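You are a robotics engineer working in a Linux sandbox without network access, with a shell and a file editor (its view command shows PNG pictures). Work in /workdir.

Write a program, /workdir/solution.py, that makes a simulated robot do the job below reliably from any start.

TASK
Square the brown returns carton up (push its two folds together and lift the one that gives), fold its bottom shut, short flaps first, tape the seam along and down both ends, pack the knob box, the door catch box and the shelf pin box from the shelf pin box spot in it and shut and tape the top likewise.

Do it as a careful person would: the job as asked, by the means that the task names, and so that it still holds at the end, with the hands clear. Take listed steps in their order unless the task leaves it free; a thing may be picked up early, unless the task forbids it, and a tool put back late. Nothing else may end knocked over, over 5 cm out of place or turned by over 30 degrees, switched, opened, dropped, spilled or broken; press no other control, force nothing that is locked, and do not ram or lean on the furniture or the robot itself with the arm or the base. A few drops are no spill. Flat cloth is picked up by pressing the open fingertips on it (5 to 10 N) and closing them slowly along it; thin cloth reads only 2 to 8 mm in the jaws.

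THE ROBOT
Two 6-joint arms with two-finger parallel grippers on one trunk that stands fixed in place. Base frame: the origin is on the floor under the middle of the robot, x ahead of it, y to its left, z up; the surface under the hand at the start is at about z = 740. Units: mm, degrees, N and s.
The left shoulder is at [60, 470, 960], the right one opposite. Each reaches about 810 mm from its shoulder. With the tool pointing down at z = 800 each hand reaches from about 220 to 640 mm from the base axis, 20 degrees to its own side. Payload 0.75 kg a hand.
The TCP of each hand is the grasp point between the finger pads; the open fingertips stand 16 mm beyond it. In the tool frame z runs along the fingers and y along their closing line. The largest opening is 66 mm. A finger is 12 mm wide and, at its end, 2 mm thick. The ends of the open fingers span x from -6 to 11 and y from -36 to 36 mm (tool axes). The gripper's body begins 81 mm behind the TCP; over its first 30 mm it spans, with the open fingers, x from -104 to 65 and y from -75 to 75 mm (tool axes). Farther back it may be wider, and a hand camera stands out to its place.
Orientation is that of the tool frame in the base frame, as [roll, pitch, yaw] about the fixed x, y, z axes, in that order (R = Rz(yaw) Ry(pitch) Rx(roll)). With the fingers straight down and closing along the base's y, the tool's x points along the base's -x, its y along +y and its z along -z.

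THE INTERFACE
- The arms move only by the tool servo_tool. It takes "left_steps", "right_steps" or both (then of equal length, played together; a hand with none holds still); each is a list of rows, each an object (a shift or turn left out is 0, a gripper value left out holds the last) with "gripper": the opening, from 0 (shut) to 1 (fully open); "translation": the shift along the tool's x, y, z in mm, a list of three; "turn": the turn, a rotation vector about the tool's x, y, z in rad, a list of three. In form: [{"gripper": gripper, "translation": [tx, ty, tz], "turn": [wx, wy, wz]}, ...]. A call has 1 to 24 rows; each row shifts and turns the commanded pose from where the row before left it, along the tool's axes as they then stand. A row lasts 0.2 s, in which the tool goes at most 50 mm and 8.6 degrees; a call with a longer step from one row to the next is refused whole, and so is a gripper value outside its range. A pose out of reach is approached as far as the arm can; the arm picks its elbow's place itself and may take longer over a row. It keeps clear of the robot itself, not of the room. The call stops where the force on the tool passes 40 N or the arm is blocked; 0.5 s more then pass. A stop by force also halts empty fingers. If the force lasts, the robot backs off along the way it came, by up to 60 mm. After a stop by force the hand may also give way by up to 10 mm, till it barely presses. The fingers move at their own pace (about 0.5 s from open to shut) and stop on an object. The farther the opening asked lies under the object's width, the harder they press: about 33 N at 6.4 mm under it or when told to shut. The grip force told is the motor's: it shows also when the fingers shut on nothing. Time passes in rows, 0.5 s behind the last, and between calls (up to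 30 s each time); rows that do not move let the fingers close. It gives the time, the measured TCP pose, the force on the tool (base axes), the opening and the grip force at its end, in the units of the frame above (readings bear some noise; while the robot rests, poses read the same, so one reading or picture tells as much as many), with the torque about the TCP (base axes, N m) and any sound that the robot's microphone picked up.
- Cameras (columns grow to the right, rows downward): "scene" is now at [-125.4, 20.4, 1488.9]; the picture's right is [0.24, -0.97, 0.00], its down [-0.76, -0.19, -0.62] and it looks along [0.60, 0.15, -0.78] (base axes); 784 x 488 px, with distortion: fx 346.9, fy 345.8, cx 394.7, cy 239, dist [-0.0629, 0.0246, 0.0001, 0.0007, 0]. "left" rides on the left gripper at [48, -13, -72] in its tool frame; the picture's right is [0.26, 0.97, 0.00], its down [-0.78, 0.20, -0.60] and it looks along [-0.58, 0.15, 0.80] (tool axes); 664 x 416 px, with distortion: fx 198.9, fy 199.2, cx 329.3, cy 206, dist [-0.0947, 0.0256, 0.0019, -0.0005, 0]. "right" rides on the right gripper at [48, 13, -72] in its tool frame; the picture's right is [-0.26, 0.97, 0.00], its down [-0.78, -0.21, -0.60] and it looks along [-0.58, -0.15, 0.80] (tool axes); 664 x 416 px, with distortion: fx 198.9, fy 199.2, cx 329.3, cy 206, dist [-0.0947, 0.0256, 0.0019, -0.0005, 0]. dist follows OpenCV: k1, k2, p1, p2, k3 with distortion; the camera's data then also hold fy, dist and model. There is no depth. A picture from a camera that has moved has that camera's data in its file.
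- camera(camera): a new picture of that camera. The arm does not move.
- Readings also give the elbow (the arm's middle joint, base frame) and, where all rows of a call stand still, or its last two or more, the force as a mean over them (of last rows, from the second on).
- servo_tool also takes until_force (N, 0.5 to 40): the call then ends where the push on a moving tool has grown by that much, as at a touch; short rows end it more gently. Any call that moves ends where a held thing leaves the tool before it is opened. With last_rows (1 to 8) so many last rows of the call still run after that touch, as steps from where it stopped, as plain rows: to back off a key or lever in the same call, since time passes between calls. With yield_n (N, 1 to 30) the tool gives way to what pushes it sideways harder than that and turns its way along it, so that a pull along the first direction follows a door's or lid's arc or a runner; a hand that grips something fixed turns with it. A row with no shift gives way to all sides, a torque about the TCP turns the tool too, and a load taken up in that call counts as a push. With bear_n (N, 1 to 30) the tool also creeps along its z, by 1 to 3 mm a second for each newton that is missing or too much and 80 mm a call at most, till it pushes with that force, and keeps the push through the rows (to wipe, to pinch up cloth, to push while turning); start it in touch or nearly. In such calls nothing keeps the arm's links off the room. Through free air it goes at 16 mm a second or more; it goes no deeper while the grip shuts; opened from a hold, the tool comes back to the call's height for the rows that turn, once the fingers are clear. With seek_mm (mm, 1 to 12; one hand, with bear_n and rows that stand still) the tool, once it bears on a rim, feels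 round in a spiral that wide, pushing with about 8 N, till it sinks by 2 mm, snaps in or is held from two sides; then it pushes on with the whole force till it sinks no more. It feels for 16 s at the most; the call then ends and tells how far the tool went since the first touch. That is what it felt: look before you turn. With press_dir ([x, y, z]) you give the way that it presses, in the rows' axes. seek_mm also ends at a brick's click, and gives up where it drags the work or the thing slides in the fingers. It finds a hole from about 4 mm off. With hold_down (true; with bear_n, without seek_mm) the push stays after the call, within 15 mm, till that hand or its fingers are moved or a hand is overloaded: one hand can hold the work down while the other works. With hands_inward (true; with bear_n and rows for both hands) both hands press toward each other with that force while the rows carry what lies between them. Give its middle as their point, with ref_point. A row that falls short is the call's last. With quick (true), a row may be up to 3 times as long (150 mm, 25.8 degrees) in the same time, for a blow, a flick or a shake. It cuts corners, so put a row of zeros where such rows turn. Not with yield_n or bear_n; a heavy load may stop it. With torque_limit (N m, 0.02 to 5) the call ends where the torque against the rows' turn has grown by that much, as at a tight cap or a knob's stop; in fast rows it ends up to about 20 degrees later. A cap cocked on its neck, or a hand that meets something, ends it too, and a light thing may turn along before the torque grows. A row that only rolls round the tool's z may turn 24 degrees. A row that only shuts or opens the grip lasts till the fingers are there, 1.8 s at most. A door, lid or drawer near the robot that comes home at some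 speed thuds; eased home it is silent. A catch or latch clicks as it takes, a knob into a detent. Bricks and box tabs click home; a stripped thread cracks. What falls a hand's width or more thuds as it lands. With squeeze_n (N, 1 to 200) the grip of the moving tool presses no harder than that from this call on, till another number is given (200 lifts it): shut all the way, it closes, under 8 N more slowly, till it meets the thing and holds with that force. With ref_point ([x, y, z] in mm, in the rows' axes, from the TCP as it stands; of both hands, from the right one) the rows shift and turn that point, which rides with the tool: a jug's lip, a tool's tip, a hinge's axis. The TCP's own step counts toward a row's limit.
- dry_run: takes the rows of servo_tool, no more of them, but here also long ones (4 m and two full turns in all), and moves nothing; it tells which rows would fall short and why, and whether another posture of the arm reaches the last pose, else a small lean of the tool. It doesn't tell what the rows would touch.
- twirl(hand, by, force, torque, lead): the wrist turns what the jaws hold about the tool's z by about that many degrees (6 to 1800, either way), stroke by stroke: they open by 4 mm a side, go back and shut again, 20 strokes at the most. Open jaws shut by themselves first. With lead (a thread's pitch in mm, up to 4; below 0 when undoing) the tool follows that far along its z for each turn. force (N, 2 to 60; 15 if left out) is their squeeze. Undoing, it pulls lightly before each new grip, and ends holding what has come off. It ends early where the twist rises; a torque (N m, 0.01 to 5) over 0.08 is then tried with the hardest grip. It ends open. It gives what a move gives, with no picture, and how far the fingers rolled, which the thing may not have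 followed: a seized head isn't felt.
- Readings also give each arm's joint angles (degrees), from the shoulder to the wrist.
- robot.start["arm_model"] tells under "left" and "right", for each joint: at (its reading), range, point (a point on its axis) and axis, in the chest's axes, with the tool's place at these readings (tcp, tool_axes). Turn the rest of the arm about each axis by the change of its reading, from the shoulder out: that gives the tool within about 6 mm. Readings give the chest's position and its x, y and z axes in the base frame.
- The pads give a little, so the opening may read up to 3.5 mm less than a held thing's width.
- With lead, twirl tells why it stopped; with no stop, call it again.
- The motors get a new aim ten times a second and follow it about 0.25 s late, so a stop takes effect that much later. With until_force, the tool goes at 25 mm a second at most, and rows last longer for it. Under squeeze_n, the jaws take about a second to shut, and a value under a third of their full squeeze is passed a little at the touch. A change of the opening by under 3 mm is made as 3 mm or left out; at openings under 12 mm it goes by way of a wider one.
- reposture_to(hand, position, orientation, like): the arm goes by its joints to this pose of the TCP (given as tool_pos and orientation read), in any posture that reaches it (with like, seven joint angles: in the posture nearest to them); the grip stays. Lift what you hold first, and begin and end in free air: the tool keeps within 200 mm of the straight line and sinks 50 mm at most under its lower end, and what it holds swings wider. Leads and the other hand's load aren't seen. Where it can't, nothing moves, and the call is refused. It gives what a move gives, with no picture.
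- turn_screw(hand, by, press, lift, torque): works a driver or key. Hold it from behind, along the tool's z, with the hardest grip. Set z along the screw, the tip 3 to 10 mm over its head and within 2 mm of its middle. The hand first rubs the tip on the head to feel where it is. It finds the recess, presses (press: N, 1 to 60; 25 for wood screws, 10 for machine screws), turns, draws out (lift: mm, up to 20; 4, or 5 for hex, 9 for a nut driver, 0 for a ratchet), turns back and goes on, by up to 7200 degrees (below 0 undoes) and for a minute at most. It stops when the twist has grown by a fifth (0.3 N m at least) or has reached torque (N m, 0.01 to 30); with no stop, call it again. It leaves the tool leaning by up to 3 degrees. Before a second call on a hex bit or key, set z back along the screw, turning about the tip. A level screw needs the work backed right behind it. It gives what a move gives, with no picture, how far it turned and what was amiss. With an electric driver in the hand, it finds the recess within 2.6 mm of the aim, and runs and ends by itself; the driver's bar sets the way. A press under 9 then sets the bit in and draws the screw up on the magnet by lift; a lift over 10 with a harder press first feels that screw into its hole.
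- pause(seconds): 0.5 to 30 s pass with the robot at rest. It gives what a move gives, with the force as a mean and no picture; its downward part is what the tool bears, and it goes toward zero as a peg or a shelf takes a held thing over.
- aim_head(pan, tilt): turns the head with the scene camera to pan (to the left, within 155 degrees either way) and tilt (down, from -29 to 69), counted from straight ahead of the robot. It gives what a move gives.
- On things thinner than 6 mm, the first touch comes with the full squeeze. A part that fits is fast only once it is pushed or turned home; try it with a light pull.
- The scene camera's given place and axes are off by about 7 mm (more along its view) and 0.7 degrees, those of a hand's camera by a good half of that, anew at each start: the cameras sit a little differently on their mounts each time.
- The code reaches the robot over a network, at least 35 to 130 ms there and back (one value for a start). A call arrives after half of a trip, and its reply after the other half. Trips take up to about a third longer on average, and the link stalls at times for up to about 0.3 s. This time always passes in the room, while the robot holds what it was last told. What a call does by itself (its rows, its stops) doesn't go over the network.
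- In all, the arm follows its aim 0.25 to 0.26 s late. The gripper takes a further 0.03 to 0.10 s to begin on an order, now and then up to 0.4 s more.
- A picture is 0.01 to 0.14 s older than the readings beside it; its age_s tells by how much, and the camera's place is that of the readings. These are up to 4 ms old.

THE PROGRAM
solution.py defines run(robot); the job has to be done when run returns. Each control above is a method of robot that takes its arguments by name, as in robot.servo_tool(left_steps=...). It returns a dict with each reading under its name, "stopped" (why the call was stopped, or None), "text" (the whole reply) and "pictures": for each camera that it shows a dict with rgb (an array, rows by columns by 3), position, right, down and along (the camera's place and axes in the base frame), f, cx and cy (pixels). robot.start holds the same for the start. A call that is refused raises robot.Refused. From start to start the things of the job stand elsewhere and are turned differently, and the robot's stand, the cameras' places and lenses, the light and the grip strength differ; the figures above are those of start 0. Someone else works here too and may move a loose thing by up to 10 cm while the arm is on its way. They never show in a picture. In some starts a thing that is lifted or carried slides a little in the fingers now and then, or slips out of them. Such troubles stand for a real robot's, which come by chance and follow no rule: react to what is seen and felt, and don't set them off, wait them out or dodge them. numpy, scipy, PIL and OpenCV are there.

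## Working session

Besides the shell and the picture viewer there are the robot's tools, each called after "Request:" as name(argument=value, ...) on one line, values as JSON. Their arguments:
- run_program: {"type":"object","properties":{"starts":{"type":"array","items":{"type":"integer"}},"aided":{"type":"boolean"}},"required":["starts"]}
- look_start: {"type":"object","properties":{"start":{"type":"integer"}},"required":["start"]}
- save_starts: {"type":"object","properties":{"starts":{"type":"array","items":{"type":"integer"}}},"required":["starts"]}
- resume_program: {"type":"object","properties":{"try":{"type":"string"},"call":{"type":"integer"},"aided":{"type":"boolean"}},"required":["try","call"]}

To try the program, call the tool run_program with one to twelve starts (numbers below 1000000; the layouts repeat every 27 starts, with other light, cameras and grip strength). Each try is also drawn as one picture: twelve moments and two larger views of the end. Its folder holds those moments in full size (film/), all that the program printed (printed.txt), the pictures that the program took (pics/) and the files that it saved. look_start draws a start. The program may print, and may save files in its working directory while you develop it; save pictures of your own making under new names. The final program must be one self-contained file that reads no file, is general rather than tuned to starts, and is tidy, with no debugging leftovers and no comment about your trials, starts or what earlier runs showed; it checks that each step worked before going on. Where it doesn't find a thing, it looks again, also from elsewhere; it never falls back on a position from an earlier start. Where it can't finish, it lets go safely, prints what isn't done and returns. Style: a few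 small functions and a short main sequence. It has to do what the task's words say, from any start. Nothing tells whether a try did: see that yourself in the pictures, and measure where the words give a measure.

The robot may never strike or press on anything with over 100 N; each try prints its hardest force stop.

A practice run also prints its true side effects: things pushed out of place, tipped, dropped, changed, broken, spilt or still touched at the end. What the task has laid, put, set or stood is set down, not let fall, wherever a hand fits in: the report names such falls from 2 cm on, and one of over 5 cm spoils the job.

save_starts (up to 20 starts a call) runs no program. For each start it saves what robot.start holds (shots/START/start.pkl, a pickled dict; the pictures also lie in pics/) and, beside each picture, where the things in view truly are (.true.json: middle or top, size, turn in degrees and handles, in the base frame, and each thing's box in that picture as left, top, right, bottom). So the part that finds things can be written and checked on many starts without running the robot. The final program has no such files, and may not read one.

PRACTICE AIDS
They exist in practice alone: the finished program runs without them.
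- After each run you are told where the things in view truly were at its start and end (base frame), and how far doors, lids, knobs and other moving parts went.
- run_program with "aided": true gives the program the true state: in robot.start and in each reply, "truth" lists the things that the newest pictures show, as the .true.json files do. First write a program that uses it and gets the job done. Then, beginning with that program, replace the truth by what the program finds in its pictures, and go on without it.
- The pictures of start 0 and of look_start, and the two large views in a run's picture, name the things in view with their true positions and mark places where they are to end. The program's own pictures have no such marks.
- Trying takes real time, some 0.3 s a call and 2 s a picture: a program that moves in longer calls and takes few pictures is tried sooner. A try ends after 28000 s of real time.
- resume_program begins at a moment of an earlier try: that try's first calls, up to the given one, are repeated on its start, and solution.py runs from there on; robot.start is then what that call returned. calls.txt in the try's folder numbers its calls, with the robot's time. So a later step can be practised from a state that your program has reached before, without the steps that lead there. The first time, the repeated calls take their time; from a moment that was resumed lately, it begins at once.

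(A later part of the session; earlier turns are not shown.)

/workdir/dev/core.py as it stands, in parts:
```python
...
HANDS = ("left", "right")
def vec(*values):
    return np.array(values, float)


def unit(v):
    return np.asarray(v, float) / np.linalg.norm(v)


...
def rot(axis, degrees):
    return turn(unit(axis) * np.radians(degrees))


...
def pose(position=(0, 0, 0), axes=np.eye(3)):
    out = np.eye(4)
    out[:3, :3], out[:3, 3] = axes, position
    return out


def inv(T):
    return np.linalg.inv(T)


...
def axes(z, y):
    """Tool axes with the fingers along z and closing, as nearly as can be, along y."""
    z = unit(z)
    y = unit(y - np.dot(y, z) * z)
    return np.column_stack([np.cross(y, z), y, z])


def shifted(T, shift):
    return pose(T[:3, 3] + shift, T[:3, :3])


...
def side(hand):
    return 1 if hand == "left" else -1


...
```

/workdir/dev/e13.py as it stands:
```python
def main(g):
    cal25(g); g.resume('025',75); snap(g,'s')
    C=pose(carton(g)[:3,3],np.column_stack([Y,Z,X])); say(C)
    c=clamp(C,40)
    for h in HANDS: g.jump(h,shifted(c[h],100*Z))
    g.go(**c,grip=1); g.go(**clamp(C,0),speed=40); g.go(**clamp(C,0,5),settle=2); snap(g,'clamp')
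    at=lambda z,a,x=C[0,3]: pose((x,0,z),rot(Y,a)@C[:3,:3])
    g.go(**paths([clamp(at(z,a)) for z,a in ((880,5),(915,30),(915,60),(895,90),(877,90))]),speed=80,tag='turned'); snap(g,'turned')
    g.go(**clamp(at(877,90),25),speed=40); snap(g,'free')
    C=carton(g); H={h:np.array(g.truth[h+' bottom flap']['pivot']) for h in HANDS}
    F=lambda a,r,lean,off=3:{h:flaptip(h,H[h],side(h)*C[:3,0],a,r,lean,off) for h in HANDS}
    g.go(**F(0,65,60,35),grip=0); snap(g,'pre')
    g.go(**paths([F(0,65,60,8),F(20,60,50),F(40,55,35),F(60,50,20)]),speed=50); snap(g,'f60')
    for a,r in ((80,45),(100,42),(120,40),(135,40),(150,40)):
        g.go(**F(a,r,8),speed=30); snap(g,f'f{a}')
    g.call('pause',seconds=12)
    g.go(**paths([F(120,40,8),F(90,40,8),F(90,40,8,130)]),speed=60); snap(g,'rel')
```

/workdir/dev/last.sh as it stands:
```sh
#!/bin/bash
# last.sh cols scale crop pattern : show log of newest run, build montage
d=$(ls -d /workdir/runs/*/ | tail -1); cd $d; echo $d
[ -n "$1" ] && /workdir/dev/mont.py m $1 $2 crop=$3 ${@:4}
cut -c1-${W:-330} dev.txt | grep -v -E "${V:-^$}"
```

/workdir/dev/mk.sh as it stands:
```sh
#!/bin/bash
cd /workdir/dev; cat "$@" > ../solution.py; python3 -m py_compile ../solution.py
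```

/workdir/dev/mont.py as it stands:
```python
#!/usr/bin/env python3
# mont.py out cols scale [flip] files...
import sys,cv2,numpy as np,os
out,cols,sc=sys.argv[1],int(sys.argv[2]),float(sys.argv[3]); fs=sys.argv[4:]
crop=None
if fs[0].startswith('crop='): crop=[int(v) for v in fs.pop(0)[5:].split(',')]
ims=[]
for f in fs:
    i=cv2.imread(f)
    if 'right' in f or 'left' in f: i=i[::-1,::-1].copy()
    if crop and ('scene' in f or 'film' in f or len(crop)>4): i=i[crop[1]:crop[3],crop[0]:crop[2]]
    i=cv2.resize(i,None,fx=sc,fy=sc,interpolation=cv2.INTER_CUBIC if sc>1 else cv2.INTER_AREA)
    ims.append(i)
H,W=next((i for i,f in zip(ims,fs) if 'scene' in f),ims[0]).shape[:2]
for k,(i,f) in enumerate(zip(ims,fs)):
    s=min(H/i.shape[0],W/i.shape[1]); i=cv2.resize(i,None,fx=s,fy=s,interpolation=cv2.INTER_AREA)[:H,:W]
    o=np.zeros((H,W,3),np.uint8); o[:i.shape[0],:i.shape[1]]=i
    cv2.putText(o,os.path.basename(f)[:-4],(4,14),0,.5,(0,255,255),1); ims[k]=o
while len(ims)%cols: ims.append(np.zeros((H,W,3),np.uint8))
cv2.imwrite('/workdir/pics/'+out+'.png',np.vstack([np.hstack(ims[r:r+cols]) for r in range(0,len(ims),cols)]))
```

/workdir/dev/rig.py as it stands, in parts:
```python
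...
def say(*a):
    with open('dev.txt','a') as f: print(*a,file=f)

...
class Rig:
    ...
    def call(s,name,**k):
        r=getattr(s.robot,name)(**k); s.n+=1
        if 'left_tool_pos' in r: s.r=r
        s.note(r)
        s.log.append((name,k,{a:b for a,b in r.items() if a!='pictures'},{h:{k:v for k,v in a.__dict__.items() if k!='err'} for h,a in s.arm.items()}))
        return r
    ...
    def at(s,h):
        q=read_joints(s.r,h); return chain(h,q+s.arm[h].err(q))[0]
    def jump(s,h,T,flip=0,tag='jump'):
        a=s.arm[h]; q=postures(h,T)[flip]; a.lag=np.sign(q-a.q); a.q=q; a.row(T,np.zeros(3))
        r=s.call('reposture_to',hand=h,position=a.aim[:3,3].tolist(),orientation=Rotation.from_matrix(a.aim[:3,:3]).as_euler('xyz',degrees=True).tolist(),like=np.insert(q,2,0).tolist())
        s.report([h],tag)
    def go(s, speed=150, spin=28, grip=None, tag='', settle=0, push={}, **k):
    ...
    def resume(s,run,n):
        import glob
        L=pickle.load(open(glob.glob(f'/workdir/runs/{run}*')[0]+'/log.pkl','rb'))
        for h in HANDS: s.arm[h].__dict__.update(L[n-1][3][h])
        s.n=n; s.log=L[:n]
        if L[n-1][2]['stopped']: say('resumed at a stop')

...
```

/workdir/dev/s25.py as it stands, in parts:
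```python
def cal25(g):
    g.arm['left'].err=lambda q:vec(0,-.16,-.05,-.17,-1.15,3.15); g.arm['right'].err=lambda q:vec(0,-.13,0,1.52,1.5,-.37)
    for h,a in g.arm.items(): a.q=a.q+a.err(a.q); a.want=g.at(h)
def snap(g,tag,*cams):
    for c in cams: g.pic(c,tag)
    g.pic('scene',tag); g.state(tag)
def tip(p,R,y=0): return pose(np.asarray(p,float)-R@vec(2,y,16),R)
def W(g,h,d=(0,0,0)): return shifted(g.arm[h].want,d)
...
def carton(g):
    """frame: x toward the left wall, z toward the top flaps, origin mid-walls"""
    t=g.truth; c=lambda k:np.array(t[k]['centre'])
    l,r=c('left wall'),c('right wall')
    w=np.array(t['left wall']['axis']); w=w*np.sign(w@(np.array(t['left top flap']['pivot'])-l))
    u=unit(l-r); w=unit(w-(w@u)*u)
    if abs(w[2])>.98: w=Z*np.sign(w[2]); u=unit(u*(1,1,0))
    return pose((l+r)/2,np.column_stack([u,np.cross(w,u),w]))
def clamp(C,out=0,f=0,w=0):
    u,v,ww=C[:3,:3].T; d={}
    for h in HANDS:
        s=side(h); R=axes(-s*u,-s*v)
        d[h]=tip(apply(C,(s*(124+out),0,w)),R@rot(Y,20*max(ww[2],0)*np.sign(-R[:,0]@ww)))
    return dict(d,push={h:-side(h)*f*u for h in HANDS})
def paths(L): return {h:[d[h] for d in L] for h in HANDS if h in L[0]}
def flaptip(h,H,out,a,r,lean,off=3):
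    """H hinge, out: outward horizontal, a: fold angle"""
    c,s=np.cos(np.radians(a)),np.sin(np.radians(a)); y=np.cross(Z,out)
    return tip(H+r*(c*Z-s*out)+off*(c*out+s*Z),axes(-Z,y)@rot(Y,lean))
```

View /workdir/pics/m.png

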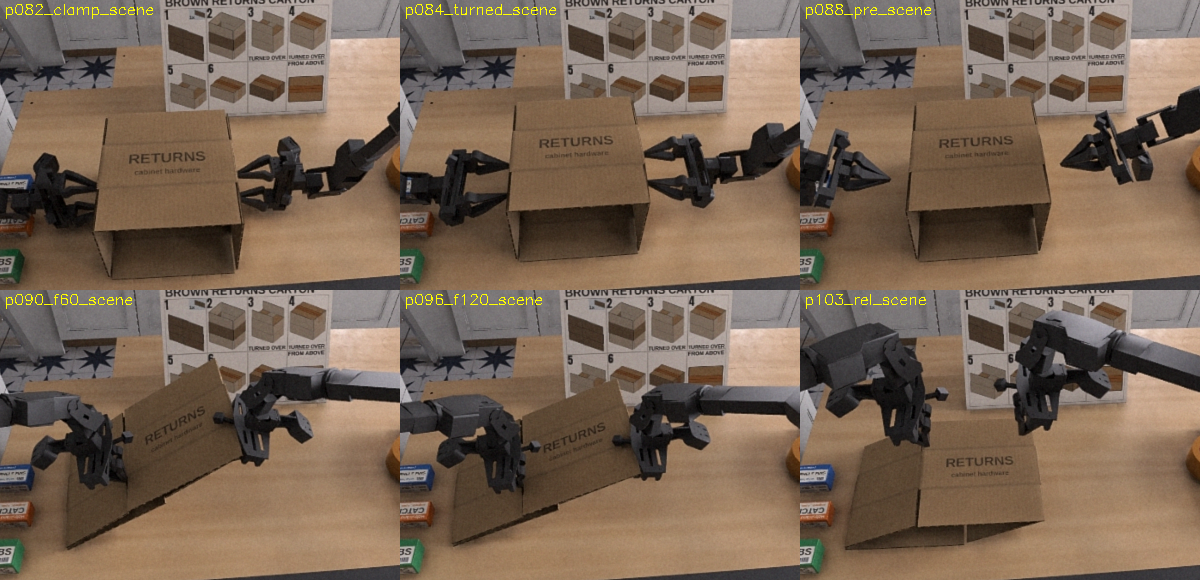

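```bash
cd /workdir/dev; sed -i 's/s\*(124+out)/s*(122+out)/' s25.py; python3 - <<'E'
s=open('e13.py').read()
s=s.replace("clamp(C,0,5)","clamp(C,0,9)")
s=s.replace("""    g.go(**paths([clamp(at(z,a)) for z,a in ((880,5),(915,30),(915,60),(895,90),(877,90))]),speed=80,tag='turned'); snap(g,'turned')
""","""    for z,a in ((880,5),(915,30),(915,60),(895,90),(877,90)):
        g.go(**clamp(at(z,a),0,9),speed=80,tag='turn'); say(g.truth['left wall']['centre'],g.truth['left wall']['axis'])
    snap(g,'turned'); assert abs(g.truth['left wall']['axis'][2])>.95
""")
s=s.replace("g.go(**F(a,r,8),speed=30); snap(g,f'f{a}')","g.go(**F(a,r,8),speed=30); snap(g,f'f{a}')\n        if g.truth['left bottom flap']['now']<a-25: break")
open('e13.py','w').write(s)
E
./mk.sh core.py rig.py s25.py e13.py
```

```text
(no output)
```

Request:
resume_program(try="025_start25", call=75, aided=true)

```text
start 25: the program ran to its end; ended at 171 s after 32 calls; force stops 0; side effects: none; picture: runs/027_start25/film.png
truly, at the start (base frame, mm): knob box middle [308.0, 162.0, 759.0], turned 34.0 degrees; brown returns carton inside top [365.0, -105.0, 828.0], turned -90.0 degrees; door catch box middle [406.0, 102.0, 755.0], turned 98.0 degrees; shelf pin box middle [520.0, 120.0, 757.0], turned -81.0 degrees; brown returns carton back wall middle [410.0, -275.0, 752.0], turned to 178.0 degrees (shut 90.0, open 0.0); brown returns carton back bottom flap middle [316.0, -275.0, 752.0], turned to 0.0 degrees (shut 90.0, open 0.0); brown returns carton back top flap middle [504.0, -275.0, 752.0], turned to 0.0 degrees (shut 90.0, open 0.0); brown returns carton left wall middle [410.0, -70.0, 749.0], turned to 2.0 degrees (shut 90.0, open 0.0); brown returns carton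 front bottom flap middle [316.0, -105.0, 742.0], turned to 0.0 degrees (shut 90.0, open 0.0); brown returns carton front top flap middle [504.0, -105.0, 742.0], turned to 0.0 degrees (shut 90.0, open 0.0); brown returns carton left bottom flap middle [320.0, -70.0, 749.0], turned to 0.0 degrees (shut 90.0, open 0.0); brown returns carton left top flap middle [500.0, -70.0, 749.0], turned to 0.0 degrees (shut 90.0, open 0.0); red tape gun middle [420.0, -550.0, 769.0], turned 10.0 degrees; carton leaflet middle [780.0, -190.0, 873.0], turned -90.0 degrees
truly, at the end (base frame, mm): brown returns carton middle [300.0, -5.0, 876.0], turned -87.0 degrees; knob box middle [282.0, 351.0, 759.0], turned -91.0 degrees; brown returns carton inside top [386.0, -1.0, 921.0], turned -87.0 degrees; door catch box middle [379.0, 355.0, 755.0], turned 90.0 degrees; shelf pin box middle [474.0, 357.0, 757.0], turned -90.0 degrees; brown returns carton left bottom flap middle [381.0, 74.0, 918.0], turned to 96.8 degrees (shut 90.0, open 0.0); brown returns carton back bottom flap middle [474.0, -4.0, 970.0], turned to -1.5 degrees (shut 90.0, open 0.0); brown returns carton right bottom flap middle [392.0, -83.0, 918.0], turned to 97.6 degrees (shut 90.0, open 0.0); brown returns carton front bottom flap middle [298.0, -5.0, 970.0], turned to -1.5 degrees (shut 90.0, open 0.0); brown returns carton left wall middle [381.0, 117.0, 876.0], turned to 87.7 degrees (shut 90.0, open 0.0); brown returns carton right wall middle [392.0, -126.0, 876.0], turned to 87.7 degrees (shut 90.0, open 0.0); brown returns carton back wall middle [473.0, -4.0, 876.0], turned to 92.3 degrees (shut 90.0, open 0.0); brown returns carton left top flap middle [381.0, 117.0, 787.0], turned to 0.0 degrees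 (shut 90.0, open 0.0); brown returns carton right top flap middle [392.0, -126.0, 787.0], turned to 0.0 degrees (shut 90.0, open 0.0); brown returns carton back top flap middle [474.0, -4.0, 783.0], turned to -0.5 degrees (shut 90.0, open 0.0); brown returns carton front top flap middle [301.0, -5.0, 783.0], turned to 1.8 degrees (shut 90.0, open 0.0)
truly, parts that move: brown returns carton back wall turns from 90 (shut) to 0 (open) degrees: 178 at the start, 86.3 to 178 on the way, 92.3 at the end; brown returns carton back bottom flap turns from 90 (shut) to 0 (open) degrees: 0 at the start, -2.6 to 0 on the way, -1.5 at the end; brown returns carton back top flap turns from 90 (shut) to 0 (open) degrees: 0 at the start, -1.5 to 0.2 on the way, -0.5 at the end; brown returns carton left wall turns from 90 (shut) to 0 (open) degrees: 2 at the start, 2 to 93.7 on the way, 87.7 at the end; brown returns carton front bottom flap turns from 90 (shut) to 0 (open) degrees: 0 at the start, -2.8 to 0 on the way, -1.5 at the end; brown returns carton front top flap turns from 90 (shut) to 0 (open) degrees: 0 at the start, 0 to 2.7 on the way, 1.8 at the end; brown returns carton left bottom flap turns from 90 (shut) to 0 (open) degrees: 0 at the start, 0 to 145.2 on the way, 96.8 at the end; brown returns carton left top flap turns from 90 (shut) to 0 (open) degrees: 0 at the start, 0 to 0 on the way, 0 at the end
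```

```bash
cd /workdir/dev; W=200 V='jump|^ ?\[[ \[]' ./last.sh 3 1 190,80,590,370 'p*clamp*' 'p*turned*' 'p*pre*' 'p*f60*' 'p*f100*' 'p*rel*' | sed 's/insid.*None)//; s/ q\[.*//'
```

```text
/workdir/runs/027_start25/
   T s left [388, 137, 828] 93.7  right[385, -106, 829] 93.7  back [387, 21, 915] 86.3  bb=0 fb=0 lb=0 rb=0 bt=0 lt=0 rt=0
#79 t131.9  l p[388 193 829] e[-0.2 -0.2  0.3] a[ 0.  -0.2 -0. ] F[-5  2  5] g65.5
#79 t131.9  r p[ 390 -163  829] e[ 1.  -0.6  0.1] a[ 0.1 -0.2 -0.5] F[-5 -2  6] g65.8
#80 t133.4  l p[390 154 827] e[ 1.4  0.1 -1.3] a[-0.   0.1  0.1] F[-6  2  6] g65.5
#80 t133.4  r p[ 389 -123  827] e[ 0.8 -0.6 -1. ] a[ 0.1  0.1 -0.1] F[-5 -4  6] g65.8
#81 t134.6  l p[390 153 827] e[ 1.6 -0.5 -1.5] a[-0.   0.2  0.2] F[-4 14  7] g65.5
#81 t134.6  r p[ 390 -122  827] e[ 1.7  0.1 -1.8] a[ 0.   0.2 -0.3] F[ -4 -15   6] g65.5
   T clamp left [389, 135, 829] 90.0  right[387, -109, 829] 90.0  back [388, 13, 915] 90.0  bb=0 fb=0 lb=0 rb=0 bt=0 lt=0 rt=0
#83 t136.1 turn l p[387 138 876] e[-1.8  0.1 -3.9] a[ 0.1  0.6 -0.2] F[ 7  7 -9] g65.5
#83 t136.1 turn r p[ 388 -138  876] e[-0.6  0.3 -3.7] a[0.  0.5 0.1] F[ 6 -6 -8] g65.8
[386.0, 120.0, 878.0] [-1.0, 0.0, 0.09]
#84 t137.6 turn l p[386 137 912] e[-2.2 -1.2 -2.3] a[ 0.2  0.4 -0.3] F[ 6  6 -8] g65.5
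#84 t137.6 turn r p[ 389 -138  911] e[ 0.3 -0.4 -3.4] a[-0.1  0.5 -0.1] F[ 6 -7 -9] g65.8
[386.0, 119.0, 912.0] [-0.87, 0.0, 0.5]
#85 t139.4 turn l p[385 137 911] e[-2.6 -1.4 -1.8] a[ 0.3 -0.1 -0.3] F[ 6  7 -8] g65.5
#85 t139.4 turn r p[ 387 -139  910] e[-0.  -0.9 -3.4] a[-0.2  0.4 -0.2] F[ 6 -7 -7] g65.8
[384.0, 118.0, 909.0] [-0.51, 0.02, 0.86]
#86 t141.2 turn l p[386 137 893] e[-0.8 -1.2 -0.1] a[-0.2 -0.2 -0.4] F[-6 15  4] g65.8
#86 t141.2 turn r p[ 389 -139  893] e[ 2.2 -1.3 -0.2] a[-0.  -0.1 -0.3] F[ -6 -16   3] g65.8
[384.0, 118.0, 889.0] [-0.02, 0.05, 1.0]
#87 t142.1 turn l p[386 136 881] e[-0.7 -1.9  5.9] a[-0.6  0.2 -0.4] F[-8 16  9] g65.8
#87 t142.1 turn r p[ 388 -140  875] e[ 1.6 -1.9  0.5] a[ 0.  -0.2 -0.5] F[ -5 -17   5] g65.8
[384.0, 117.0, 876.0] [0.0, 0.03, 1.0]
   T turned   left [384, 117, 876] 85.7  right[398, -126, 884] 85.7  back [478, -5, 880] 94.3  bb=0 fb=0 lb=0 rb=0 bt=0 ft=0 lt=0 rt=0
#89 t143.6  l p[385 163 874] e[-1.4 -0.4 -1.2] a[-0.1  0.2 -0.2] F[ 6 -2 -8] g65.5
#89 t143.6  r p[ 386 -163  873] e[-0.8  0.2 -1.9] a[-0.   0.   0.4] F[ 5  2 -8] g65.8
   T free   left [383, 118, 876] 86.0  right[396, -126, 876] 86.0  back [476, -5, 876] 94.0  bb=0 fb=0 lb=0 rb=0 bt=0 ft=0 lt=0 rt=0
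#91 t145.5  l p[382 168 995] e[1.8 0.4 1.1] a[-0.4 -0.1 -0.2] F[ 2  1 -5] g0.0
#91 t145.5  r p[ 399 -174  996] e[1.  1.4 1.4] a[ 0.3 -0.3 -0. ] F[ 2  0 -5] g0.0
   T pre   left [383, 118, 876] 86.0  right[396, -126, 876] 86.0  back [476, -5, 876] 94.0  bb=0 fb=0 lb=0 rb=0 bt=0 ft=0 lt=0 rt=0
#93 t148.6  l p[387  81 975] e[ 2.4 -2.4 10.1] a[-1.1 -0.9  0.3] F[-7  7  4] g0.0
#93 t148.6  r p[397 -90 974] e[4.1 1.5 9.1] a[ 1.4 -1.1 -0.8] F[-5 -7  4] g0.0
   T f60   left [381, 116, 876] 86.0  right[394, -127, 876] 86.0  back [474, -6, 876] 94.0  bb=-2 fb=-2 lb=54 rb=53 bt=-1 ft=2 lt=0 rt=0
#95 t149.8  l p[387  74 962] e[ 2.  -4.4 12.3] a[-1.7 -0.9 -0.1] F[-5  7  5] g0.0
#95 t149.8  r p[394 -82 961] e[ 1.2  4.1 11.9] a[ 1.7 -0.9 -0.3] F[-6 -6  4] g0.0
   T f80   left [380, 117, 876] 86.7  right[392, -127, 876] 86.7  back [473, -5, 876] 93.3  bb=-3 fb=-3 lb=69 rb=68 bt=-1 ft=2 lt=0 rt=0
#97 t151.0  l p[386  75 945] e[ 1.4 -4.9 11.2] a[-1.6 -1.2 -0.2] F[ 4 -4 12] g0.0
#97 t151.0  r p[392 -82 945] e[-1.3  6.1 10.7] a[ 1.6 -0.8  0.2] F[ 1  5 12] g0.0
   T f100   left [380, 117, 876] 87.7  right[391, -126, 876] 87.7  back [473, -4, 876] 92.3  bb=-2 fb=-2 lb=86 rb=86 bt=-1 ft=2 lt=0 rt=0
#99 t152.3  l p[384  79 930] e[-0.5 -6.9  8.5] a[-1.5 -0.8 -0.4] F[  4 -10   7] g0.0
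#99 t152.3  r p[391 -86 929] e[-2.3  7.7  8. ] a[ 1.5 -0.7  0.5] F[3 9 6] g0.0
   T f120   left [380, 117, 876] 87.7  right[391, -126, 876] 87.7  back [472, -4, 876] 92.3  bb=-2 fb=-2 lb=108 rb=111 bt=-2 ft=3 lt=0 rt=0
#101 t153.3  l p[384  86 918] e[ 0.  -5.6  5.8] a[-1.2 -0.4  0. ] F[  8 -12   4] g0.0
#101 t153.3  r p[392 -94 917] e[-1.5  6.1  5. ] a[ 1.2 -0.4  0.3] F[ 6 11  4] g0.0
   T f135   left [380, 117, 876] 87.7  right[392, -126, 876] 87.7  back [473, -4, 876] 92.3  bb=-2 fb=-2 lb=128 rb=131 bt=-1 ft=2 lt=0 rt=0
#103 t154.3  l p[383  93 911] e[-1.4 -6.8  5.6] a[-1.2 -0.4 -0.1] F[  8 -13   2] g0.0
#103 t154.3  r p[ 391 -100  909] e[-2.6  7.2  3.9] a[ 0.8 -0.   0.5] F[ 8 13  2] g0.0
   T f150   left [380, 117, 876] 87.7  right[392, -126, 876] 87.7  back [473, -4, 876] 92.3  bb=-2 fb=-2 lb=144 rb=148 bt=-1 ft=2 lt=0 rt=0
#106 t170.6  l p[ 384   82 1069] e[-0.7  0.1  0.8] a[ 0.2 -0.1 -0.2] F[-10  11  -8] g0.0
#106 t170.6  r p[ 393  -89 1070] e[0.4 1.1 1.4] a[ 0.  -0.4  0.2] F[-10 -11  -7] g0.0
   T rel   left [381, 117, 876] 87.7  right[392, -126, 876] 87.7  back [473, -4, 876] 92.3  bb=-2 fb=-2 lb=97 rb=98 bt=-0 ft=2 lt=0 rt=0
```

```bash
cd /workdir/dev; cat > e14.py <<'E'
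def main(g):
    cal25(g); g.resume('027',107); snap(g,'s')
    C=carton(g); f=g.truth['front bottom flap']; ax=np.array(f['axis']); ax*=np.sign(ax[1]); yaw=np.degrees(np.arctan2(ax[1],ax[0])); say(yaw)
    T=tip(np.array(f['pivot'])+58*Z,axes(-Z,np.cross(ax,Z)))
    g.go(left=W(g,'left',(-30,200,0)),right=shifted(T,60*Z),grip={'right':.6},spin=40)
    g.go(right=T,speed=60); g.go(right=T,grip=0,settle=4,squeeze_n=200); snap(g,'pinch')
    P=pose(C[:3,3]); goal=vec(400,-15,C[2,3])
    g.go(right=[pose(P[:3,3]+k*(goal-P[:3,3]),rot(Z,k*(172-yaw)))@inv(P)@T for k in np.linspace(0,1,20)[1:]],tag='yaw'); snap(g,'yawed')
    g.go(right=W(g,'right'),grip=.6,settle=3); g.go(right=W(g,'right',(0,0,60)))
    H={h:np.array(g.truth[k+' bottom flap']['pivot']) for h,k in zip(HANDS,('back','front'))}; v=unit(H['left']-H['right'])
    F=lambda a,lean,off=3,r=55:{h:flaptip(h,H[h],side(h)*v,a,r,lean,off) for h in HANDS}
    g.go(**{h:shifted(T,60*Z) for h,T in F(0,45,35).items()},grip=0,spin=40); g.go(**F(0,45,30)); snap(g,'pre')
    g.go(**paths([F(a,45-a/9) for a in range(0,91,10)]),speed=60); snap(g,'f90')
    g.go(**F(90,35),push={h:-6*Z for h in HANDS},settle=2); g.call('pause',seconds=15); snap(g,'held')
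    g.go(**paths([F(a,45-a/9) for a in range(80,29,-10)]),push={h:0*Z for h in HANDS},speed=60); snap(g,'rel')
    g.go(left=W(g,'left',(0,60,80)),right=W(g,'right',(0,-200,30)))
    C=carton(g); s=C[:3,0]; top=C[:3,3]+55*Z
    L=lambda z: tip(top+80*s+z*Z,axes(-Z,np.cross(Z,s))@rot(Y,20))
    g.go(left=L(80),grip=1,spin=40); g.go(left=L(0),speed=40); g.go(left=L(0),push={'left':-14*Z},settle=3); snap(g,'hold')
E
./mk.sh core.py rig.py s25.py e14.py; ./dry.py 027 107 v
```

```text
EXC
#109  l p[ 353  284 1072] q[ 28  -6  95   7  87 118]
#109  r p[ 300   -5 1054] q[ 63  44  24  -2 112 150]
#110  r p[ 298   -8 1008] q[ 63  35  49  -2  94 150]
#111  r p[ 298   -8 1008] q[ 63  35  49  -2  94 150]
#113 yaw r p[ 389 -101  995] q[48 29 61 -2 89 57]
#115  r p[ 389 -101  995] q[48 29 61 -2 89 57]
#116  r p[ 389 -100 1055] q[ 48  31  46  -2 102  57]
#116 t170.6  r p[ 389 -100 1055] e[ 3.  -0.1 -6.3] a[-0.7  0.4  0. ] F[-10 -11  -7] g0.0 q[ 48  31  46  -2 102  57]
  File "/workdir/solution.py", line 299, in main
    g.go(**{h:shifted(T,60*Z) for h,T in F(0,45,35).items()},grip=0,spin=40); g.go(**F(0,45,30)); snap(g,'pre')
```

```bash
cd /workdir/dev; cat >> s25.py <<'E'
def seen(g,C): return C if type(g.robot).__name__=='Fake' else carton(g)
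E
python3 - <<'E'
s=open('e14.py').read()
s=s.replace("axes(-Z,np.cross(ax,Z)))","axes(-Z,np.cross(ax,Z))@rot(Y,12))").replace("shifted(T,60*Z),grip={","shifted(T,45*Z),grip={").replace("(0,0,60)))","(0,0,40)))")
s=s.replace("H={h:np.array(g.truth[k+' bottom flap']['pivot']) for h,k in zip(HANDS,('back','front'))}; v=unit(H['left']-H['right'])","C=seen(g,pose(goal,rot(Z,172-yaw)@C[:3,:3])); v=C[:3,1]; H={h:C[:3,3]+51*Z+85*side(h)*v for h in HANDS}")
s=s.replace("C=carton(g); s=","C=seen(g,C); s=")
s=s.replace("g.go(**{h:shifted(T,60*Z) for h,T in F(0,45,35).items()},grip=0,spin=40)","g.go(right=W(g,'right',(-20,-60,0)))\n    for h,T in F(0,45,50).items(): g.jump(h,shifted(T,20*Z))").replace("; g.go(**F(0,45,30))","\n    g.go(**F(0,45,30),grip=0)")
s=s.replace("g.go(left=L(80),grip=1,spin=40); g.go(left=L(0)","g.jump('left',L(90)); g.go(left=L(70),grip=1,settle=2); g.go(left=L(0)")
open('e14.py','w').write(s)
E
./mk.sh core.py rig.py s25.py e14.py; ./dry.py 027 107 v
```

```text
#109  l p[ 353  284 1072] q[ 28  -6  95   7  87 118]
#109  r p[ 298   -9 1041] q[ 60  26  57   5  85 148]
#110  r p[ 297  -11 1006] q[ 60  25  67   5  76 146]
#111  r p[ 297  -11 1006] q[ 60  25  67   5  76 146]
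#113 yaw r p[ 392 -102  994] q[ 44  36  50   8 100  54]
#115  r p[ 392 -102  994] q[ 44  36  50   8 100  54]
#116  r p[ 391 -101 1034] q[ 44  38  39   9 110  56]
#117  r p[ 369 -164 1045] q[41 20 66  7 99 50]
#118 jump l p[ 426  130 1007] q[27 17 88 47 67 89]
#119 jump r p[ 378 -164 1017] q[ 29   0 111  46  47 102]
#120  l p[417 110 981] q[30 20 90 48 63 89]
#120  r p[ 384 -138  987] q[ 32   5 109  48  43 101]
#122  l p[407  23 935] q[ 43  32  75  34  58 107]
#122  r p[395 -53 936] q[ 44  22  91  30  41 124]
#124  l p[406  25 923] q[ 43  32  76  34  58 107]
#124  r p[394 -55 925] q[ 44  23  92  29  41 124]
#127  l p[408  59 993] q[37 23 82 42 61 99]
#127  r p[387 -89 992] q[ 39  11  99  39  43 114]
#129  l p[ 410  119 1078] q[ 31  13  79  40  74 102]
#129  r p[ 386 -288 1020] q[  9  -6 115  43  63  90]
#130 jump l p[ 313   -5 1029] q[  68   31   54  -17   87 -124]
#131  l p[ 312   -2 1017] q[  68   29   59  -17   83 -122]
#132  l p[312  -2 933] q[  68   32   71  -18   71 -118]
#133  l p[308   3 908] q[  68   34   71  -18   71 -118]
dry ok
```

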